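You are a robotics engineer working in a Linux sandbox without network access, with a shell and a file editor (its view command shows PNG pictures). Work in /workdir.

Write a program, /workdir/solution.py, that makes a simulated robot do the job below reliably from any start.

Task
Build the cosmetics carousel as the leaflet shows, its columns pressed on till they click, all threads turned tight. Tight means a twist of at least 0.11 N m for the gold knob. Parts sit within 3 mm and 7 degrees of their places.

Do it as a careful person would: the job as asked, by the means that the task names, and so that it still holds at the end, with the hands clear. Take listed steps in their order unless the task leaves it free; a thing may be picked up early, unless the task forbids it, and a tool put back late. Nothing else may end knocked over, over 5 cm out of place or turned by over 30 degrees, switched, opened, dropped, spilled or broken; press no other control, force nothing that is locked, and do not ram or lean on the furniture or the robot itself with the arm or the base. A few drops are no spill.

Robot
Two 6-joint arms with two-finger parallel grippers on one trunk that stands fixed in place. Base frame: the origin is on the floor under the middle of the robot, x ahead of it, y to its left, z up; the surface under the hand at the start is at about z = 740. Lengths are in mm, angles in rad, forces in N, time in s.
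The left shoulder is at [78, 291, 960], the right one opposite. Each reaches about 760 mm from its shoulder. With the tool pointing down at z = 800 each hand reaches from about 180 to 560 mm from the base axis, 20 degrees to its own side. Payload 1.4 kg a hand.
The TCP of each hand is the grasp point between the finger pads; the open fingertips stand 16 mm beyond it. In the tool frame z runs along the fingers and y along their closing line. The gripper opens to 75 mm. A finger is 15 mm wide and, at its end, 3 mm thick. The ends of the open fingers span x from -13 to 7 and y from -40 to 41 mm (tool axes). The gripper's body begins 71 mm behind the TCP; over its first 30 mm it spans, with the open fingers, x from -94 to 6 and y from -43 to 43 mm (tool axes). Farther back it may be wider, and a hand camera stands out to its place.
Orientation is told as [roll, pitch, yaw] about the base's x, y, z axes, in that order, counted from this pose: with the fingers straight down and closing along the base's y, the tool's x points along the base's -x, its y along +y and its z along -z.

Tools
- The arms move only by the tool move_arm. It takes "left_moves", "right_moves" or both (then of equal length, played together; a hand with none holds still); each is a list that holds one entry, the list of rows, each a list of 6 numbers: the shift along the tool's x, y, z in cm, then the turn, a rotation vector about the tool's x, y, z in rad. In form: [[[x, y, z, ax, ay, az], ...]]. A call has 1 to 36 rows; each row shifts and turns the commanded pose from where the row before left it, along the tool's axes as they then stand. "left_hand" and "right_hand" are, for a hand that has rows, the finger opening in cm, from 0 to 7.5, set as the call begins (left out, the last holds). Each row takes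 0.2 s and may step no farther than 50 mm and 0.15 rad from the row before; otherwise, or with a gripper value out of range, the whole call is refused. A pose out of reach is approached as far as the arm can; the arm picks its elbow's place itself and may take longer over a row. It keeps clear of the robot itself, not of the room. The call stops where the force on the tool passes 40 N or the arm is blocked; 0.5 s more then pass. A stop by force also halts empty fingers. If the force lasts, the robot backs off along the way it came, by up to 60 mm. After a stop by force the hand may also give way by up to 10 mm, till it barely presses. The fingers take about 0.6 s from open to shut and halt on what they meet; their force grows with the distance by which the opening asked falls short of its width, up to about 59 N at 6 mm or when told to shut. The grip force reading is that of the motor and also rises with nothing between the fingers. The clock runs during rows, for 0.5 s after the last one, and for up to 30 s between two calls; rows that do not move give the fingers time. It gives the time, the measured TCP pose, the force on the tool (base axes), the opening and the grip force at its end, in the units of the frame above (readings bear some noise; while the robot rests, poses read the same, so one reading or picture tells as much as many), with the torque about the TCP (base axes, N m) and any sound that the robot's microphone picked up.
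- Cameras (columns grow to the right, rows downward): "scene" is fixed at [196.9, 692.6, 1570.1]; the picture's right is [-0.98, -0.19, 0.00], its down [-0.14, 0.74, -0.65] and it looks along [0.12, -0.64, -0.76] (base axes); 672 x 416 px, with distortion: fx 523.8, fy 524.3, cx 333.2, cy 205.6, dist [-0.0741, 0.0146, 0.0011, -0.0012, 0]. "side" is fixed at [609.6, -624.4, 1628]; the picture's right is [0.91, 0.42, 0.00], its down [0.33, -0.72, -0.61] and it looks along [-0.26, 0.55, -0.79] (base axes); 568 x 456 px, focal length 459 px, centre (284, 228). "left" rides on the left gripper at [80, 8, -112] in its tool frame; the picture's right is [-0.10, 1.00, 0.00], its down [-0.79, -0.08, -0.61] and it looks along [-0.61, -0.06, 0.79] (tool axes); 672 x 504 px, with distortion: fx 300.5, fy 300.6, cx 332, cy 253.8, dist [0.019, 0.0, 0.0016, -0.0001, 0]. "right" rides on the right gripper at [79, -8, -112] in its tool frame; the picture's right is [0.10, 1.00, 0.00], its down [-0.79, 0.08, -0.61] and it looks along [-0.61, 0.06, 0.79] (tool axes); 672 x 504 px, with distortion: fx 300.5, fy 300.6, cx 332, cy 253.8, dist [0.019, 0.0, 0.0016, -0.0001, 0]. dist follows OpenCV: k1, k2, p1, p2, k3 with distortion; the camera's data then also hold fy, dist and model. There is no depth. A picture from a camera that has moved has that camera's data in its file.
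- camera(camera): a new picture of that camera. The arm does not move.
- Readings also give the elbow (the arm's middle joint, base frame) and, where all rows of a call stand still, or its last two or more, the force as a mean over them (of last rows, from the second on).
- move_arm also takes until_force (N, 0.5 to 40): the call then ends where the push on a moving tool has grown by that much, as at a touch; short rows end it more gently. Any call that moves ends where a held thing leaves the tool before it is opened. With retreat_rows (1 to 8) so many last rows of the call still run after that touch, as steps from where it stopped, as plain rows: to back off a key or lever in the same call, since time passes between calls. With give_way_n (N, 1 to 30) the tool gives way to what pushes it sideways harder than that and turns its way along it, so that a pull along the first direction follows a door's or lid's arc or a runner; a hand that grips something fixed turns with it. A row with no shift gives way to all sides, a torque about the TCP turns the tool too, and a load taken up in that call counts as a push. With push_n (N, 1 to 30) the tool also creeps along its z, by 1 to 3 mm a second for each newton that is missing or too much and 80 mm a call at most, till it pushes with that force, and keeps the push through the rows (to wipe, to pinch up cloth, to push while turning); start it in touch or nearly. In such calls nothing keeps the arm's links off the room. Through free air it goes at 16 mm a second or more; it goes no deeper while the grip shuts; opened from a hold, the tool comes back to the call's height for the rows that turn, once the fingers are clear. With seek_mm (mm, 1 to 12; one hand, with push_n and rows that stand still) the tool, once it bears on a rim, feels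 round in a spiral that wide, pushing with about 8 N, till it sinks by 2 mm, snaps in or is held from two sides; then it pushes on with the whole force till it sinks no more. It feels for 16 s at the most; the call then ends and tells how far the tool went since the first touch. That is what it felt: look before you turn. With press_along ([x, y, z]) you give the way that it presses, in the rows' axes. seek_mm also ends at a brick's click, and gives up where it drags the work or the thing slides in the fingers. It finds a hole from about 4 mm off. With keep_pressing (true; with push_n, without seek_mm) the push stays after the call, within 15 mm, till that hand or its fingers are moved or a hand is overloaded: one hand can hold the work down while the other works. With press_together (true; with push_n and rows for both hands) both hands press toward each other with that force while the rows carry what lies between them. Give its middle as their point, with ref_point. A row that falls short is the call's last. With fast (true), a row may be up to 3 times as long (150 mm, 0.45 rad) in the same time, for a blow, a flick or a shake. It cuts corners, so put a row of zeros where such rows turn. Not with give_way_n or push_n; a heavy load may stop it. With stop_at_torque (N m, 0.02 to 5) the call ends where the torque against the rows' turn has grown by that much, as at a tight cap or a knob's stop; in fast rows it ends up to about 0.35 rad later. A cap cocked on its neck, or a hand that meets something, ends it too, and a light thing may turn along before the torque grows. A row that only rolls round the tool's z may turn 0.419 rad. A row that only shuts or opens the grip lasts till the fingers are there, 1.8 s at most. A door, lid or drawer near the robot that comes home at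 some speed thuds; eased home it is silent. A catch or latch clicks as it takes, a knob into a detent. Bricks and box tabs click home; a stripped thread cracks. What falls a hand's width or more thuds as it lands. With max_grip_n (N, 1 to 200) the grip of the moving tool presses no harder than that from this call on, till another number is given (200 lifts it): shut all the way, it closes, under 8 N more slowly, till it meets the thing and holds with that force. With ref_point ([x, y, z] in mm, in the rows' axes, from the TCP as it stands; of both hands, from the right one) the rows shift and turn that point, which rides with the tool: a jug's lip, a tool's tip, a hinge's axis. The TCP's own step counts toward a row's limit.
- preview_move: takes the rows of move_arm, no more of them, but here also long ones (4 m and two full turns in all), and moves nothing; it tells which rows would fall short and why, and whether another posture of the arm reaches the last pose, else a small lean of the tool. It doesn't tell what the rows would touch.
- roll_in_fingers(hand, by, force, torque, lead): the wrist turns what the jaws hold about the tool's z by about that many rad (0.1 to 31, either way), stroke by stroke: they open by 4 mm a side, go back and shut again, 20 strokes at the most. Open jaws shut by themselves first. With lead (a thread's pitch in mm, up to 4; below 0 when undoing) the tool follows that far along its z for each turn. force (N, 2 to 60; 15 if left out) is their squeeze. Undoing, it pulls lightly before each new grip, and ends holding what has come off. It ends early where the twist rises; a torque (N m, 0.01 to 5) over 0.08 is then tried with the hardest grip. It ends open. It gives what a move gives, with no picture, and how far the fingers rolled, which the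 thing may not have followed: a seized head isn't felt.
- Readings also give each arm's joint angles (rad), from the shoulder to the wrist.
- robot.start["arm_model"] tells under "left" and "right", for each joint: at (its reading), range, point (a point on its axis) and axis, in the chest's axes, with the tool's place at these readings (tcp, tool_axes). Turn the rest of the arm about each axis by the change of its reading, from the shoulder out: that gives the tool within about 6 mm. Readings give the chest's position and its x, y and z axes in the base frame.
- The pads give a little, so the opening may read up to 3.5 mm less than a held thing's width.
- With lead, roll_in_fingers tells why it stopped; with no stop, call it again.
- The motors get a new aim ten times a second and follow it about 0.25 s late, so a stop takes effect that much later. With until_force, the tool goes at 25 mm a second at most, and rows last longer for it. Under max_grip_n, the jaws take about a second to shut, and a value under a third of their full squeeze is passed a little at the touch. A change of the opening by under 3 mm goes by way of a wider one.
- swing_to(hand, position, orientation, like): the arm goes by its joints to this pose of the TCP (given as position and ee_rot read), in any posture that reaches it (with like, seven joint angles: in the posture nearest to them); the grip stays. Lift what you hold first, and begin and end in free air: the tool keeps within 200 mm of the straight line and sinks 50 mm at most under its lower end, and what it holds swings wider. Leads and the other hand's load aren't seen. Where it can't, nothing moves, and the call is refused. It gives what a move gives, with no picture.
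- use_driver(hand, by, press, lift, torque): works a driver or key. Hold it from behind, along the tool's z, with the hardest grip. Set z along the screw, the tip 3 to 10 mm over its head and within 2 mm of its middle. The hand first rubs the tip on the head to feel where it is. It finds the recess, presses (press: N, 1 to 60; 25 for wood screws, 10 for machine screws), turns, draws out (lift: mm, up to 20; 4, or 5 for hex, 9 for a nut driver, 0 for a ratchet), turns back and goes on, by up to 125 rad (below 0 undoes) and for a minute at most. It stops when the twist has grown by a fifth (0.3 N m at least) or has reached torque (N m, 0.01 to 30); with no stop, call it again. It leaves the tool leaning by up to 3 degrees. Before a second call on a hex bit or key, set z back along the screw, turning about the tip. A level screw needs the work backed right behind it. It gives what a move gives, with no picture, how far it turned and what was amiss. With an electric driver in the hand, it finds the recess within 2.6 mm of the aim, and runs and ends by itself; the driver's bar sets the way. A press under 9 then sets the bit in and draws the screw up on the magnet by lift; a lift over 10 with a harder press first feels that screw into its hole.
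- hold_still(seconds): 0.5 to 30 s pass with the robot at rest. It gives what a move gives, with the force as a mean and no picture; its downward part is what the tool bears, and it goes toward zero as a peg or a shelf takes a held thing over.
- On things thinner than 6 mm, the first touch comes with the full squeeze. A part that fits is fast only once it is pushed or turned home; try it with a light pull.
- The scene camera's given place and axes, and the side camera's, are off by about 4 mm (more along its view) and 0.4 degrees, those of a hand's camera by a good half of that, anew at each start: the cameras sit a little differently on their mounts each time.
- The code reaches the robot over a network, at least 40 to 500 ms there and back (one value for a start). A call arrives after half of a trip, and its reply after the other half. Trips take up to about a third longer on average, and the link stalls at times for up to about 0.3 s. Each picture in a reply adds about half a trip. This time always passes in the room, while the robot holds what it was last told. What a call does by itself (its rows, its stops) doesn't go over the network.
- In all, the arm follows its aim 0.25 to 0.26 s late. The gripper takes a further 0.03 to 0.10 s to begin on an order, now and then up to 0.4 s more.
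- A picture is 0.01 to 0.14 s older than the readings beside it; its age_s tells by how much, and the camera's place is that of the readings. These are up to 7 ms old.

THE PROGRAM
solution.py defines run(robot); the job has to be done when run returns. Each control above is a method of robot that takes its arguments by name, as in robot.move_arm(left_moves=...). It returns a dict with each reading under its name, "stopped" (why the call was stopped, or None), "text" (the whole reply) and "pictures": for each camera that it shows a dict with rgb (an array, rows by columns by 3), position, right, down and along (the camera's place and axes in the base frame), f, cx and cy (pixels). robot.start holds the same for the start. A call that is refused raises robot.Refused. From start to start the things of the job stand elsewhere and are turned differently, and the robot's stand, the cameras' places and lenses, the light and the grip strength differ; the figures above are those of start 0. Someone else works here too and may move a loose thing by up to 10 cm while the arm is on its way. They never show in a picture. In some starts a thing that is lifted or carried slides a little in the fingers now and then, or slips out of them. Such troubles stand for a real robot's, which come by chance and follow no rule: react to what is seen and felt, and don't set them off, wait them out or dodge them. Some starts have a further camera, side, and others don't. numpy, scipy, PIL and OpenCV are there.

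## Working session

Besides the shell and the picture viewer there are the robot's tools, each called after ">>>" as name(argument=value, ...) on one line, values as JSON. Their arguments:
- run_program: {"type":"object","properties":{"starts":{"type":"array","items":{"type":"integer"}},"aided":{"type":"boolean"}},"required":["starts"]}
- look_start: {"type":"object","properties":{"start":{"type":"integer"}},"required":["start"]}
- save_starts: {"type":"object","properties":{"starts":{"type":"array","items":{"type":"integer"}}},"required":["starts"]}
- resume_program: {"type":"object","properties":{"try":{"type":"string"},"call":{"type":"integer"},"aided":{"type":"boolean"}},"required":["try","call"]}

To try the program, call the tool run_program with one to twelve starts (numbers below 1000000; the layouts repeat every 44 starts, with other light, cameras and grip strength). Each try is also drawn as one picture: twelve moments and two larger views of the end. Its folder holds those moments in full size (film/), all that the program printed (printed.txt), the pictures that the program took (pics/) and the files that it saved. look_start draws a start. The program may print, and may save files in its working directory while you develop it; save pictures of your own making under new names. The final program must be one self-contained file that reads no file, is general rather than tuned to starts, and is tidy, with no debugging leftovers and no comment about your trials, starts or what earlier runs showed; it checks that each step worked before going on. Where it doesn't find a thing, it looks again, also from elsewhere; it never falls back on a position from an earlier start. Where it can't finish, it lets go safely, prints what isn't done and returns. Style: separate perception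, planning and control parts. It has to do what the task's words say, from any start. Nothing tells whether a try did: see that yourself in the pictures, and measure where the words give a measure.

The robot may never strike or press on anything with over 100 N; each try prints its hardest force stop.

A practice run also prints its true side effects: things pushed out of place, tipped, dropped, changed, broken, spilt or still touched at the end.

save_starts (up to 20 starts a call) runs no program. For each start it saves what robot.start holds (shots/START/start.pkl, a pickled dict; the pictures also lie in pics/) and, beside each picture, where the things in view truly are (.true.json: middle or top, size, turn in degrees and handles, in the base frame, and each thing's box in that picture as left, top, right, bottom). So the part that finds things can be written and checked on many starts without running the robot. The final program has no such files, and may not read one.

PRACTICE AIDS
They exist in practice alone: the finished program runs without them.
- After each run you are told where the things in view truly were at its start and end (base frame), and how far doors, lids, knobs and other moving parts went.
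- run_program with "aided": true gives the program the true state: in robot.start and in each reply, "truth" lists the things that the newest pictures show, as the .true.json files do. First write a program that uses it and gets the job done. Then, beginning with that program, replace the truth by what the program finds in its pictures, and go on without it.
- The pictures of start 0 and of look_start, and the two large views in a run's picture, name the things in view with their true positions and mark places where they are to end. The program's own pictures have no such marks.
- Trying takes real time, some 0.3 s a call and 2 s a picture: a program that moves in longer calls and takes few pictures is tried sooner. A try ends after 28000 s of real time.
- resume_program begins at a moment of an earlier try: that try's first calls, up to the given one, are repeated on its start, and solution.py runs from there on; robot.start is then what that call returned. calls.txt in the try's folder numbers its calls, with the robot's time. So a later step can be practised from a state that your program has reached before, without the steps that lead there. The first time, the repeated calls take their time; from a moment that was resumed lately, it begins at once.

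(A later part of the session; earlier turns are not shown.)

```bash
cd /workdir && cat dev/e7.py && cat dev/hooks.py && cat dev/tr.py
```

```text
def _run(robot):
    job = Job(robot); h = job.hands; sc = job.scene; pl = job.planner
    h.survey()
    plate, knob = sc.things[3], sc.things[-1]; BASE_[0] = plate
    joint = Joint(KNOB, rise([19]), 12, 1.0, 0, plate)
    variant = int(robot.start['left_position'][0] * 10) % 2
    tr = pl.transfer(knob, plate.pose @ joint.seats, 30); side = tr.side; arm = h.arms[side]
    h.take(knob, tr)
    if tr.stopover is not None:
        h.set_down(knob, [tr.stopover]); tr = pl.transfer(knob, plate.pose @ joint.seats, 30); side = tr.side; arm = h.arms[side]; h.take(knob, tr)
    seat = joint.seats[0]
    pose, _ = pl.placing(knob, plate.pose @ joint.seats, 20)
    h.hover(knob, pose @ rise(12))
    h.insert(knob, replace(joint, depth=4), rise(27.), np.zeros(2))
    def tell(tag):
        sc.loosen([knob], [.5, .5, 1.5, .02, .02, .01]); sc.loosen([plate], [1.5, 1.5, .1, .003, .003, .08]); h.look(side)
        rel = inverse(plate.pose) @ sc.pose(knob)
        _say('SCREW', tag, knob.seen, plate.seen, origin(rel) - [0, 0, 19], 'lean', round(lean_of(rel) * 57), 'yaw', round(yaw_of(plate.pose) * 57))
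    tell('in')
    def stroke(arc, push, pace=0.7):
        arm.load = -push; arm.follow([(arc, pace)]); _say('TOR', round(arm.torque[2] * 100), arm.force.round(), ((arc[-1] - arm.q) * 1e3).round()); arm.load = 0; arm.relax()
    def ideal():
        t = sc.tool(side); z = np.clip((inverse(plate.pose) @ sc.pose(knob))[2, 3], 19, 31)
        return shift(placed(plate.pose, [[0, 0, z + 19]])[0] - placed(t, [PAD])[0]) @ t
    if variant:
        h.unhand(knob)
        for i in range(8):
            r = robot.roll_in_fingers(hand=side, by=6.28, lead=1.0, force=15); arm.read(r); _say('ROLL', r['text'][:200] if i == 0 else ''); tell(f'turn {i + 1}')
            if r['stopped']: break
        arm.aim = arm.q; arm.resync()
    else:
        total = 0
        arc = pl.arc(side, sc.tool(side), knob); i = norm(arc - arm.q).argmin(); stroke(arc[i::-1], 2); tell('back')
        for i in range(14):
            stroke(arc, 3); total += (len(arc) - 1) / 10
            if knob.holder: h.unhand(knob)
            arm.grip(38); arm.resync(); tell(f'turned {total:.1f}')
            t = shift(placed(ideal(), [PAD])[0] - placed(sc.linkages[side].tool(arc[len(arc) // 2]), [PAD])[0]) @ sc.linkages[side].tool(arc[len(arc) // 2])
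            arc = pl.arc(side, t, knob); arm.follow([(arc[::-1], 0.95)]); arm.grip(0, 12)
    for g in (5, 10, 20, 40, 200):
        arm.grip(38); arm.resync(); arc = pl.arc(side, ideal(), knob); i = norm(arc - arm.q).argmin(); a = max(0, i - 5)
        arm.follow([(arc[a:i + 1][::-1], 0.5)]); arm.grip(0, g); stroke(arc[a:a + 6], min(g, 18), 0.2); arm.grip(38); tell(f'grip {g}')

# ---- development hooks ----
import pickle, time, traceback
np.set_printoptions(precision=2, suppress=True, linewidth=190)
LOG = []
class Spy:
    def __init__(s, r): s.r = r; s.start = r.start; s.Refused = r.Refused; s.n = 0; s.clock = 0; s.truth = r.start.get('truth'); s.note('start', {}, r.start)
    def note(s, name, kw, out):
        o = {k: v for k, v in out.items() if k not in ('pictures', 'arm_model') and (k != 'text' or name != 'move_arm')}
        o['pictures'] = {c: {k: v for k, v in p.items() if k != 'rgb'} for c, p in (out.get('pictures') or {}).items()}
        s.clock = out.get('clock', s.clock); s.truth = out.get('truth') or s.truth
        LOG.append(dict(n=s.n, call=name, kw={k: v for k, v in kw.items() if 'moves' not in k}, out=o))
    def __getattr__(s, name):
        def f(**kw):
            out = getattr(s.r, name)(**kw); s.n += 1; s.note(name, kw, out); return out
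        return f
def _wrap(cls, name, after):
    old = getattr(cls, name)
    def new(self, *a, **k):
        out = old(self, *a, **k); after(self, out, *a, **k); return out
    setattr(cls, name, new)
_wrap(Arm, 'play', lambda s, o, *a, **k: LOG[-1].update(side=s.side, q=s.q.copy(), aim=s.aim.copy(), aims=np.array(a[0])))
_wrap(Arm, 'follow', lambda s, o, *a, **k: LOG[-1].update(follow=1, trim=s.friction_trim.copy(), slack=s.slack.copy()))
_wrap(Arm, 'picture', lambda s, o: LOG[-1].update(side=s.side, q=s.q.copy(), aim=s.aim.copy(), slack=s.slack.copy(), gap=s.gap))

def _ab(t): return ''.join(w[0] for w in t.kind.name.split()) + str((t.state.start - 84) // 6)
def _say(*a): _OUT.write(f'{SPY.n} {SPY.clock:.0f}s ' + ' '.join(str(x) for x in a) + '\n'); _OUT.flush()
_OUT = open('trace.txt', 'w')
_wrap(Scene, 'track', lambda s, o, v, t, *a, **k: setattr(t, '_fit', (o.support, o.shown, o.spread)))
def _state(sc):
    return dict(things=[(t.pose, t.holder, t.base and sc.things.index(t.base), t.seat, t.seen, t.misses) for t in sc.things], err={k: (l.mount, l.errors) for k, l in sc.linkages.items()},
                mat=sc.mat and (sc.mat[0].boxes[0], sc.mat[1]), arms={k: {n: getattr(a, n) for n in ('q', 'aim', 'slack', 'gap', 'load', 'friction_trim', 'pulse_trim')} for k, a in sc.arms.items()})
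BASE_ = [None]
_wrap(Job, "next_joint", lambda s, o: BASE_.__setitem__(0, o and o.base))
def _looked(s, o, side):
    LOG[-1].update(state=_state(s.scene), cov=s.scene.covariance.astype(np.float32))
    _say('  look', side[0], ' '.join(f"{_ab(t)}{'*' if t.holder else ''}{'' if t.seen else '!'}:{t._fit[0]*100:.0f}/{t._fit[1]*100:.0f}" for t in s.scene.things if t.pose is not None and (t.holder or t.misses or t is BASE_[0])))
_wrap(Hands, 'look', _looked)
_KNOWN = ('left_', 'right_', 'left joints allow', 'right joints allow', 'clock', 'stopped', 'text', 'pictures', 'truth', 'chest', 'arm_model')
def _read(s, o, r):
    x = {k: v for k, v in r.items() if not k.startswith(_KNOWN)}
    if x or r.get('stopped'): _say('  REPLY', x, r.get('stopped'))
_wrap(Arm, 'read', _read)
_wrap(Planner, 'last_turns', lambda s, o, *a: _say('  turns', (o[[1, 3, 4, 5]] * 1e3).round(1)))
_wrap(Hands, 'short_of', lambda s, o, t, *a: _say('  short', round(o, 1), s.arms[t.holder].force))
_wrap(Arm, 'press', lambda s, o, q, f: _say('  press', round(norm(f)), s.force))
_wrap(Arm, 'grip', lambda s, o, *a, **k: _say('  grip', a, s.gap))
_clasp = Hands.clasp
def _cl(s, t, o):
    _say('TRANSFER', _ab(t), origin(t.pose).round(), o.side[0], o.width, 'tilt', round(np.degrees(np.pi - lean_of(t.pose @ o.grip))), f'skew{o.skew}' * bool(o.skew), 'via' * (o.stopover is not None)); return _clasp(s, t, o)
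Hands.clasp = _cl
_wrap(Trouble, '__init__', lambda s, o, *a: _say('TROUBLE', *a))
_wrap(Scene, 'search', lambda s, o, ts, v: len(ts) == 1 and _say('SEARCH', _ab(ts[0]), None if ts[0].lost else (origin(ts[0].pose).round(), round(lean_of(ts[0].pose), 1))))
def _ck(tag):
    pickle.dump(dict(_state(JOB.scene), cov=JOB.scene.covariance), open(f'ck{SPY.n}.pkl', 'wb')); _say('CHECKPOINT', tag)
def _pushed(s, o, side, t):
    _say('OK', twist_between(np.eye(4), inverse(t.base.pose @ t.seat) @ t.pose) * [1, 1, 1, 57, 57, 57]); _ck(_ab(t))
_wrap(Hands, 'check_seat', _pushed)
_wrap(Hands, 'survey', lambda s, o: _ck('survey lost: ' + ' '.join(_ab(t) for t in s.scene.things if t.lost)))
_wrap(Job, '__init__', lambda s, o, r: globals().update(JOB=s))
_run = run
def run(robot):
    global SPY
    t0 = time.time(); SPY = Spy(robot)
    try: _run(SPY)
    except Exception: traceback.print_exc()
    pickle.dump(LOG, open('log.pkl', 'wb')); print('real', round(time.time() - t0), 'cpu', round(time.process_time()), 'sim', round(SPY.clock))
import sys,re
run=sys.argv[1];a=int(sys.argv[2]) if len(sys.argv)>2 else 0;b=int(sys.argv[3]) if len(sys.argv)>3 else 99999;keep=sys.argv[4] if len(sys.argv)>4 else '.'
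o='';last=''
for l in open(f'/workdir/runs/{run}/trace.txt'):
    try:n,t,r=l.strip().split(None,2);int(n)
    except Exception:continue
    if not a<=int(n)<=b:continue
    r=re.sub(r'"\w+ joints allow[^\]]*\],? ?','',r)
    if r.startswith(('REPLY {} None','CHECKPOINT')) and 'lost' not in r:continue
    if r.startswith('short'):r='s'+r.split()[1]
    if r.startswith('turns'):r='t('+' '.join('%.0f'%float(x) for x in re.findall(r'-?[\d.]+',r))+')'
    if r.startswith('press'):r='p'+r.split()[1]
    r=re.sub(r'-?\d+\.\d\d+',lambda m:'%.1f'%float(m[0]) if abs(float(m[0]))<30 else '%.0f'%float(m[0]),r);r=re.sub(r'\s+',' ',r).replace("'",'').replace('look ','').replace('grip ','g').replace('[ ','[')
    if r==last or not(r[:3].isupper() and r[:3].isalpha() or re.match(keep,r)):continue
    last=r;o+=(f'\n{n} {t} ' if r.startswith(('TRANS','TROUBLE','SCREW')) else ' ')+r.replace('TRANSFER ','')
print(o)
```

```bash
cd /workdir && cat dev/src/a_geometry.py dev/src/b_arm.py dev/src/c_parts.py
```

```text
"""Builds the cosmetics carousel with two soft arms and their hand cameras.

The file has these parts: geometry, the arms' model, the parts' model, perception, planning,
control, and the job itself. Lengths are in mm, angles in rad, forces in N. A pose is a 4 x 4
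matrix; a twist is a shift and a rotation vector that move a pose about its own origin.
"""
import itertools
from collections import Counter
from contextlib import contextmanager, suppress
from dataclasses import dataclass, replace

import cv2
import numpy as np
from scipy.sparse.csgraph import dijkstra
from scipy.spatial.distance import cdist
from scipy.spatial.transform import Rotation

# ======================================================================================
# Geometry
# ======================================================================================

X, Y, Z = 0, 1, 2
UP = np.array([0.0, 0.0, 1.0])
QUARTER = np.pi / 2


def norm(v):
    return np.sqrt(np.sum(np.square(v), axis=-1))


def unit(v):
    return v / (norm(v)[..., None] + 1e-12)


def wrapped(angle, period=2 * np.pi):
    return (angle + period / 2) % period - period / 2


def grid(*axes):
    """Every combination of the given values, as one flat array for each axis."""
    return [a.ravel() for a in np.meshgrid(*axes, indexing="ij")]


def turn(axis, angle):
    angle = np.asarray(angle, float)
    pose = np.tile(np.eye(4), angle.shape + (1, 1))
    i, j = (axis + 1) % 3, (axis + 2) % 3
    pose[..., i, i] = pose[..., j, j] = np.cos(angle)
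    pose[..., j, i] = np.sin(angle)
    pose[..., i, j] = -pose[..., j, i]
    return pose


def shift(by):
    by = np.asarray(by, float)
    pose = np.tile(np.eye(4), by.shape[:-1] + (1, 1))
    pose[..., :3, 3] = by
    return pose


def rise(height):
    return shift(np.multiply.outer(height, UP))


def inverse(pose):
    return np.linalg.inv(pose)


def origin(pose):
    return pose[..., :3, 3]


def placed(pose, points):
    """Points of a body (n x 3) at its pose, or at each of several poses."""
    return np.asarray(points) @ np.swapaxes(pose[..., :3, :3], -1, -2) + pose[..., None, :3, 3]


def twisted(pose, twist):
    twist = np.array(twist, float)
    moved = shift(origin(pose) + twist[..., :3])
    moved[..., :3, :3] = Rotation.from_rotvec(twist[..., 3:]).as_matrix() @ pose[..., :3, :3]
    return moved


def twist_between(start, end):
    rotation = end[..., :3, :3] @ np.swapaxes(start[..., :3, :3], -1, -2)
    return np.concatenate([origin(end) - origin(start),
                           Rotation.from_matrix(rotation).as_rotvec()], axis=-1)


def lever(centre, point):
    """Maps a body's twist about centre to the same motion told about point."""
    matrix = np.eye(6)
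    matrix[:3, 3:] = np.cross(np.eye(3), point - centre).T
    return matrix


def axes_of(pose):
    """Maps a twist in the pose's own axes to the axes that the pose is given in."""
    return np.kron(np.eye(2), pose[:3, :3])


def yaw_of(pose):
    return np.arctan2(pose[..., 1, 0], pose[..., 0, 0])


def lean_of(pose):
    return np.arccos(np.clip(pose[..., 2, 2], -1, 1))


def spun(pose, centre, angle):
    """The pose turned about the upright line through centre."""
    return shift(centre) @ turn(Z, angle) @ shift(-centre) @ pose


def turned_like(pose, other, period):
    """The pose turned about its own z by whole periods, or freely if period is 0, to be like other."""
    relative = inverse(pose) @ other
    angle = np.arctan2(relative[1, 0] - relative[0, 1], relative[0, 0] + relative[1, 1])
    return pose @ turn(Z, np.round(angle / period) * period if period else angle)


def pointing(heading, tilt):
    """A tool's turn: fingers down, then tilted toward the heading, with a level closing line."""
    return turn(Z, heading) @ turn(Y, np.pi - np.asarray(tilt))


# ======================================================================================
# The arms' model
# ======================================================================================

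SIDES = {"left": 1, "right": -1}
OTHER = {"left": "right", "right": "left"}
JOINT_LOW = np.array([-2.0, -1.2, 0.34, -1.535, -1.535, -2.059])
JOINT_HIGH = np.array([2.0, 2.05, 2.9, 1.535, 1.535, 2.059])
ELBOW_OFFSET = 60.0
PAD = np.array([-0.5, 0, 9.5])  # the point between the fingertips that takes hold, in the tool's axes
STIFFNESS = np.array([80.0, 80.0, 80.0, 10.0, 10.0, 10.0])  # N m per rad

# The ways in which a real arm differs from its readings, and how large these tend to be.
BASE, ZERO, LINK, TOOL, SAG, PLAY, MOUNT, DRIFT = (
    slice(a, b) for a, b in itertools.pairwise([0, 6, 12, 15, 18, 24, 30, 36, 42]))
ERROR_MEAN = np.r_[0, 0, 0, 0, -0.014, 0, np.zeros(12), np.array([0, 0.8, 0.7, 6, 5.5, 0]) / 1e3,
                   np.array([1.2, 0.8, 0.8, 1.3, 1.2, 0.8]) / 1e3, np.zeros(12)]
ERROR_SPREAD = np.r_[11, 4, 4, 0.004, 0.007, 0, np.array([10, 10, 14, 40, 25, 50]) / 1e3,
                     1.2, 1.2, 1.2, 2, 2, 3, np.array([0, 0.4, 0.4, 2, 3, 0]) / 1e3,
                     np.full(6, 0.8e-3), 2, 2, 3, np.full(3, 0.005),
                     np.array([1, 0.8, 0.8, 1.5, 1.5, 1.5]) / 1e3]


def gravity_load(q):
    """The torque that the arm's own weight puts on each joint, in N m."""
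    fore = q[..., 1] + q[..., 2]
    pitch = fore + q[..., 3]
    load = np.zeros(np.shape(q))
    load[..., 4] = 0.65 * np.cos(pitch) * np.sin(q[..., 4])
    load[..., 3] = (1.06 + 0.65 * np.cos(q[..., 4])) * np.sin(pitch)
    load[..., 2] = load[..., 3] + 5.04 * np.sin(fore) - 1.23 * np.cos(fore)
    load[..., 1] = load[..., 2] + 8.54 * np.sin(q[..., 1])
    return load


def joint_room(q):
    """How far the joints stay from their limits; negative beyond them or out of reach."""
    return np.nan_to_num(np.minimum(q - JOINT_LOW, JOINT_HIGH - q).min(axis=-1), nan=-1.0)


class Linkage:
    """Where an arm's links are for given joint readings. Without errors: as the robot reads it."""

    def __init__(self, side, mount=np.eye(4), errors=np.zeros(len(ERROR_MEAN))):
        self.side, self.mount, self.errors = side, mount, errors
        self.base = twisted(shift([60, 300 * SIDES[side], 960]), errors[BASE])
        self.upper, self.fore, self.wrist = np.array([264, 245, 74.3]) + errors[LINK]
        self.hand = np.array([44, 0, 166]) + errors[TOOL]

    def corrected(self, change):
        return Linkage(self.side, self.mount, self.errors + change)

    def bend(self, q):
        return self.errors[ZERO] + self.errors[DRIFT] + self.errors[SAG] * gravity_load(q)

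    def frames(self, q, slack=0.0):
        """The poses of the six links and the tool. slack tells which way each gear last drove."""
        q = np.moveaxis(q + self.bend(q) - self.errors[PLAY] * slack, -1, 0)
        steps = [self.base @ turn(Z, q[0]), shift([20, 0, 0]) @ turn(Y, q[1]),
                 rise(self.upper) @ turn(Y, q[2]),
                 shift([-ELBOW_OFFSET, 0, self.fore]) @ turn(Y, q[3]),
                 rise(self.wrist) @ turn(X, q[4]), turn(Z, q[5]), shift(self.hand)]
        return list(itertools.accumulate(steps, np.matmul))

    def tool(self, q, slack=0.0):
        return self.frames(q, slack)[-1]

    def camera(self, q, slack=0.0):
        return self.tool(q, slack) @ twisted(self.mount, self.errors[MOUNT])

    def jacobian(self, q, point):
        """The twist of the tool about a point for a turn of each joint."""
        columns = []
        for frame, axis in zip(self.frames(q), (Z, Y, Y, Y, X, Z)):
            columns.append(np.r_[np.cross(frame[:3, axis], point - origin(frame)), frame[:3, axis]])
        return np.transpose(columns)

    def solve(self, pose):
        """The joint readings at which the tool has this pose; NaN where it is out of reach."""
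        wrist = inverse(self.base) @ pose @ shift(-self.hand)
        x, y, z = np.moveaxis(origin(wrist), -1, 0)
        azimuth = np.arctan2(y, x)
        m = turn(Z, -azimuth) @ wrist
        pitch = np.arctan2(m[..., 0, 2], m[..., 2, 2]) % (2 * np.pi)
        out, up = np.hypot(x, y) - 20 - self.wrist * np.sin(pitch), z - self.wrist * np.cos(pitch)
        fore = np.hypot(ELBOW_OFFSET, self.fore)
        cosine = (out ** 2 + up ** 2 - self.upper ** 2 - fore ** 2) / (2 * self.upper * fore)
        fold = np.arccos(np.where(np.abs(cosine) <= 1, cosine, np.nan))
        shoulder = np.arctan2(out, up) - np.arctan2(fore * np.sin(fold), self.upper + fore * cosine)
        elbow = fold + np.arctan2(ELBOW_OFFSET, self.fore)
        q = np.stack([azimuth, shoulder, elbow, pitch - shoulder - elbow,
                      -np.arcsin(np.clip(m[..., 1, 2], -1, 1)),
                      np.arctan2(m[..., 1, 0], m[..., 1, 1])], axis=-1)
        return q - self.bend(q - self.bend(q))


# ======================================================================================
# The parts' model
# ======================================================================================

TABLE_TOP = 740.0
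MAT_TOP = TABLE_TOP + 8


class Shape:
    """A rigid body as samples of its edges, for seeing it, and as solids, for keeping clear of it.

    An edge sample holds its point, its direction, the normals of the two faces that meet there,
    its weight, and whether the first face is always the brighter side.
    """

    def __init__(self, colour=None):
        self.colour = colour
        self.edges = np.zeros((0, 14))
        self.boxes, self.tubes = [], []

    def line(self, start, end, face, other_face, count, weight=1.0, bright=False, copies=1):
        """Adds a straight edge, and copies of it spread evenly round the z axis."""
        start, end = np.array(start, float), np.array(end, float)
        points = start + np.outer((np.arange(count) + 1) / (count + 1), end - start)
        vectors = unit(np.array([end - start, face, other_face], float))
        for pose in turn(Z, np.arange(copies) * 2 * np.pi / copies):
            rest = np.r_[placed(pose, vectors).ravel(), weight / count, bright]
            self.edges = np.r_[self.edges, np.c_[placed(pose, points), np.tile(rest, (count, 1))]]
        return self

    def turned(self, profile, sides, weight=1.0, bright=False):
        """Adds the edges of a square or round body. Its profile of (radius, height) points runs
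        with the material on the left."""
        points = np.insert(np.array(profile, float), 1, 0, axis=1)
        faces = unit(np.cross([0, 1, 0], np.diff(points, axis=0)))
        to_corner = np.outer(points[:, 0] * np.tan(np.pi / sides), [0, 1, 0])
        count, share = (5, 1.0) if sides == 4 else (1, 6 / sides)
        for i in range(1, len(faces)):
            if np.cross(faces[i], faces[i - 1])[1] > 0:
                upper, lower = sorted(faces[i - 1:i + 1], key=lambda face: -face[2])
                self.line(points[i] - to_corner[i], points[i] + to_corner[i], upper, lower, count,
                          weight * share * (1 if upper[2] > 0.1 else 0.5),
                          bright and upper[2] > 0.9, sides)
        corners = points + to_corner
        for i, face in enumerate(faces):
            height = points[i + 1, 2] - points[i, 2]
            if height > 7:
                beside = placed(turn(Z, 2 * np.pi / sides), [face])[0]
                self.line(corners[i], corners[i + 1], face, beside, int(2 + height / 7),
                          weight * min(1.5, height / 20), copies=sides)
        return self

    def box(self, half_x, half_y, low, high, at=(0, 0)):
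        self.boxes.append(np.array([[*at, (low + high) / 2], [half_x, half_y, (high - low) / 2]]))
        return self

    def tube(self, inner, outer, low, high):
        self.tubes.append((inner, outer, low, high))
        return self

    def join(self, other, pose):
        """Adds another shape that stands square to this one; if it is round, on the same axis."""
        vectors = other.edges[:, 3:12].reshape(-1, 3) @ pose[:3, :3].T
        edges = np.c_[placed(pose, other.edges[:, :3]), vectors.reshape(-1, 9), other.edges[:, 12:]]
        self.edges = np.r_[self.edges, edges]
        self.boxes += [np.array([placed(pose, [centre])[0], np.abs(pose[:3, :3]) @ half])
                       for centre, half in other.boxes]
        self.tubes += [(inner, outer, low + pose[2, 3], high + pose[2, 3])
                       for inner, outer, low, high in other.tubes]
        return self

    def hulls(self, inset=0.0):
        """The corner points of each solid."""
        signs = np.transpose(grid([-1, 1], [-1, 1], [-1, 1]))
        hulls = [centre + signs * np.maximum(half - inset, 0) for centre, half in self.boxes]
        for _, outer, low, high in self.tubes:
            angle, z = grid(np.arange(12) * np.pi / 6, [low + inset, high - inset])
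            hulls.append(np.c_[(outer - inset) * np.cos(angle), (outer - inset) * np.sin(angle), z])
        return hulls

    def done(self):
        self.corners = np.vstack(self.hulls())
        self.centre = (self.corners.min(axis=0) + self.corners.max(axis=0)) / 2
        self.size = norm(self.corners - self.centre).max()
        self.inside = np.vstack([hull.mean(axis=0) + scale * (hull - hull.mean(axis=0))
                                 for hull in self.hulls(1.5) for scale in (1, 0.6)])
        return self

    def distance(self, points):
        """How far points lie from the body; negative inside it."""
        beyond = [np.abs(points - centre) - half for centre, half in self.boxes]
        radius, z = norm(points[..., :2]), points[..., 2]
        for inner, outer, low, high in self.tubes:
            beyond.append(np.stack([np.maximum(radius - outer, (inner or -outer) - radius),
                                    np.maximum(z - high, low - z)], axis=-1))
        return np.min([norm(np.maximum(b, 0)) + np.minimum(b.max(axis=-1), 0) for b in beyond], axis=0)

    def hides(self, eye, points, skin=0.4):
        """Which of the points the body hides from the eye."""
        ray = eye - points
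        ray[np.abs(ray) < 1e-9] = 1e-9
        hidden = np.zeros(len(points), bool)
        for centre, half in self.boxes:
            a, b = (centre - half + skin - points) / ray, (centre + half - skin - points) / ray
            hidden |= (np.maximum(np.minimum(a, b).max(axis=1), 0)
                       < np.minimum(np.maximum(a, b).min(axis=1), 1))
        nearest = -np.sum(points[:, :2] * ray[:, :2], axis=1) / np.sum(ray[:, :2] ** 2, axis=1)
        for inner, outer, low, high in self.tubes:
            a, b = (low + skin - points[:, 2]) / ray[:, 2], (high - skin - points[:, 2]) / ray[:, 2]
            enter, leave = np.maximum(np.minimum(a, b), 0), np.minimum(np.maximum(a, b), 1)
            first, last, least = (norm(points[:, :2] + t[:, None] * ray[:, :2])
                                  for t in (enter, leave, np.clip(nearest, enter, leave)))
            hidden |= (enter < leave) & (least < outer - skin) & (np.maximum(first, last) > inner + skin)
        return hidden


def foot_shape():
    shape = Shape("grey").turned([(0, 0), (71.85, 0), (71.85, 10.1), (70.15, 11.8), (0, 11.8)], 64)
    shape.turned([(7.9, 16), (7.9, 34.2), (6.1, 36), (0, 36)], 20, weight=0.5)
    return shape.tube(0, 70.2, 0, 11.8).tube(0, 30, 11.8, 16).tube(0, 6.9, 16, 35).done()


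def ring_shape():
    shape = Shape("black").turned([(9.3, 0), (29, 0), (29, 7.5), (28.5, 8), (9.3, 8)], 48)
    shape.turned([(29, 8), (9.4, 8), (9.4, 0)], 20, weight=0.4)
    return shape.tube(9.8, 28.5, 0, 8).done()


def add_peg(shape, low):
    shape.turned([(7, low), (7, low + 12), (5, low + 14), (0, low + 14)], 4,
                 weight=0.3 if shape.colour == "white" else 0.7)
    return shape.box(6.6, 6.6, low, low + 12.6)


def tray_shape(radius, grooves):
    inner = radius - 2.85
    shape = Shape("white").turned([(radius, 0.7), (radius, 14.9), (inner, 14.9), (inner, 3)], 64, bright=True)
    shape.turned([(0, 0.7), (radius - 0.2, 0.7), (radius - 0.2, 2)], 64, weight=0.4)
    shape.tube(0, radius - 0.2, 0, 3).tube(inner, radius - 0.2, 0, 14.9)
    shape.turned([(12, 14 if grooves else 3), (12, 18.9), (0, 18.9)], 4, bright=True).box(12, 12, 3, 19)
    if grooves:
        shape.box(inner - 1, 5.4, 3, 14.7).box(5.4, inner - 1, 3, 14.7)
        for side in (1, -1):
            for y, facing, weight in ((5.5 * side, side, 0.7), (2.6 * side, -side, 0.2)):
                shape.line([14, y, 14.7], [radius - 5, y, 14.7], UP, [0, facing, 0], 6, weight,
                           bright=True, copies=4)
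    return add_peg(shape, 19).done()


def plate_shape():
    shape = Shape("pink").turned([(52.1, 0.6), (52.1, 4.45), (0, 4.45)], 56).tube(0, 52, 0, 4.4)
    shape.turned([(0, 0.6), (51.9, 0.6), (51.9, 2)], 56, weight=0.5)
    shape.turned([(12, 4.45), (12, 19), (0, 19)], 4, weight=0.5).box(12, 12, 4, 19)
    shape.turned([(2.9, 19), (2.9, 30.3), (2.2, 31), (0, 31)], 16, weight=0.4).tube(0, 2.6, 19, 30.6)
    hole = Shape().turned([(9, 4.45), (7.7, 4.45), (7.7, 0)], 10, weight=0.3)
    for pose in turn(Z, (np.arange(8) + 0.5) * np.pi / 4):
        shape.join(hole, pose @ shift([36, 0, 0]))
    return shape.done()


def column_shape(height):
    shape = Shape("bamboo").turned([(0, 0), (10.9, 0), (10.9, height), (0, height)], 4)
    shape.turned([(7.5, 5), (7.5, 0), (10.9, 0)], 4, weight=0.6)
    return add_peg(shape.box(11, 11, 0, height), height).done()


def knob_shape():
    head = [(10.3 + 3.1 * np.cos(a), 14.4 + 3.7 * np.sin(a)) for a in np.linspace(-QUARTER, 0, 4)]
    head += [(10.3 + 3.1 * np.cos(a), 22.8 + 2.1 * np.sin(a)) for a in np.linspace(0, QUARTER, 4)]
    shape = Shape("gold").turned([(7.5, 10.7), *head, (0, 24.9)], 40)
    shape.turned([(3.5, 5), (3.5, 0), (7.5, 0), (7.5, 10.7)], 24, weight=0.8)
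    return shape.tube(0, 7.5, 0, 10.7).tube(0, 12.2, 12.2, 24).done()


def divider_shape(half_length, height):
    flat, side_height = half_length - 10, height - 10
    shape = Shape("pink").box(half_length, 2, 0, height - 7).box(half_length - 7, 2, side_height, height)
    shape.line([-flat, 2, height], [flat, 2, height], UP, [0, 1, 0], 8, 1.5, copies=2)
    shape.line([-half_length, 2, 0], [half_length, 2, 0], -UP, [0, 1, 0], 8, copies=2)
    shape.line([half_length, -2, 0], [half_length, 2, 0], -UP, [1, 0, 0], 2, 0.7, copies=2)
    for y in (2, -2):
        shape.line([half_length, y, 0], [half_length, y, side_height], [1, 0, 0], [0, y, 0], 6, copies=2)
        for pose in shift([flat, y, side_height]) @ turn(Y, [0.3, 0.8, 1.3]):
            shape.line(*placed(pose, [[-1, 0, 10], [1, 0, 10]]), pose[:3, 2], [0, y, 0], 1, 0.2, copies=2)
    return shape.done()


def rack_shape(half_width):
    shape = Shape("pink bamboo").box(half_width, 68, 0, 14.2)
    for z, face, weight in ((14.2, UP, 1.5), (0, -UP, 0.5)):
        shape.line([half_width, -68, z], [half_width, 68, z], face, [1, 0, 0], 12, weight, copies=2)
        shape.line([-half_width, 68, z], [half_width, 68, z], face, [0, 1, 0], 8, weight, copies=2)
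    return shape.done()


def fingers_shape(gap):
    """The outline of the two fingers as the hand's camera sees it, in the tool's axes."""
    shape = Shape("black").box(0.1, 0.1, 0, 0.1)
    ends = np.array([[(6.21, 1.77, 9.97), (6.26, 5.79, -12.94)], [(6.49, 7.15, -17.93), (6.59, 21.94, -53.6)],
                     [(5.62, 0.5, 12.14), (5.62, 1.5, 12.14)], [(-9.05, -0.98, 8.66), (-44.8, 0.81, -33.8)],
                     [(0.93, -0.84, 12.3), (-7.03, -0.72, 11.71)]]) + [0, gap / 2, 0]
    for side in (1, -1):
        lower, upper, tip, back, sole = ends * [1, side, 1]
        shape.line(*lower, [1, 0, 0], [0, side, 0.6], 10, 2).line(*upper, [1, 0, 0], [0, side, 0.6], 12, 2)
        shape.line(*tip, [1, 0, 0], UP, 1)
        if gap > 30:
            shape.line(*back, [0, -side, 0], [-0.8, 0, 0.6], 12, 2).line(*sole, [0, -side, 0], UP, 3)
    return shape.done()


def resting(yaws, tips=(0,), rolls=(0,)):
    """Turns in which a part may be found."""
    yaw, tip, roll = grid(np.radians(yaws), np.radians(tips), np.radians(rolls))
    return turn(Z, yaw) @ turn(Y, tip) @ turn(Z, roll)


def grounded(shape, turns):
    """Poses with these turns in which the shape's middle is over the origin and its lowest point at z = 0."""
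    poses = turns @ shift(-shape.centre)
    return rise(-placed(poses, shape.corners)[..., 2].min(axis=1)) @ poses


@dataclass(eq=False)
class Kind:
    """What is known of a kind of part beforehand."""
    name: str
    shape: Shape
    rests: np.ndarray  # turns in which it may be found
    blob: tuple  # from above: a height at which it fills a disc, that disc's radius, a radius beyond it
    hold: tuple  # at what height the fingers take it, how wide it is there, and its weight
    period: float = QUARTER  # the turn about its z that leaves it the same; 0 if it is round


AROUND = range(0, 360, 15)
COLUMN_RESTS = np.r_[resting(range(0, 90, 22), (0, 180)), resting(AROUND, (60, 80, 90, 100, 120))]
DIVIDER_RESTS = np.r_[resting(range(0, 180, 15)), resting(AROUND, (45, 70, 90), (90,))]
TRAY_RESTS = resting(range(0, 90, 18))

KNOB_RESTS = np.r_[resting([0], (0, 180)), resting(AROUND[::2], (65, 90, 150))]
RACK_RESTS = resting(range(0, 180, 10))

FOOT = Kind("foot", foot_shape(), resting([0]), (12, 66, 80), (28, 16, 2), 0)
RING = Kind("glide ring", ring_shape(), resting([0]), (6, 26, 36), (10.5, 58, 0.2), 0)
LARGE_TRAY = Kind("large tray", tray_shape(90, True), TRAY_RESTS, (10, 85, 98), (31, 14, 1.1))
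MEDIUM_TRAY = Kind("medium tray", tray_shape(70, True), TRAY_RESTS, (10, 65, 78), (31, 14, 0.7))
SMALL_TRAY = Kind("small tray", tray_shape(52, False), TRAY_RESTS, (10, 48, 60), (31, 14, 0.4))
PLATE = Kind("brush plate", plate_shape(), resting(range(0, 90, 15)), (4, 49, 58), (16.5, 24, 0.4))
LONG_COLUMN = Kind("long column", column_shape(65), COLUMN_RESTS, (9, 9, 45), (55, 22, 0.2))
SHORT_COLUMN = Kind("short column", column_shape(35), COLUMN_RESTS, (9, 9, 35), (30, 22, 0.1))
KNOB = Kind("gold knob", knob_shape(), KNOB_RESTS, (12, 8, 28), (19, 27, 0.2), 0)
TALL_DIVIDER = Kind("tall divider", divider_shape(36.5, 57.7), DIVIDER_RESTS, (4, 24, 55), (45, 4, 0.2), np.pi)
LOW_DIVIDER = Kind("low divider", divider_shape(26.5, 33.7), DIVIDER_RESTS, (4, 14, 40), (25, 4, 0.1), np.pi)
TALL_RACK = Kind("rack of the tall dividers", rack_shape(42.6), RACK_RESTS, (20, 50, 95), (), np.pi)
LOW_RACK = Kind("rack of the low dividers", rack_shape(32.6), RACK_RESTS, (16, 45, 85), (), np.pi)
DIVIDERS, COLUMNS = (TALL_DIVIDER, LOW_DIVIDER), (LONG_COLUMN, SHORT_COLUMN)
ASIDE = (RING, *DIVIDERS)  # parts that the next one is not fitted to

PLATFORM = Shape().box(165, 435, 775, 860, at=(-2, 0)).done()
for mount_y in (300, -300):
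    PLATFORM.box(48, 48, 860, 1000, at=(60, mount_y))
```

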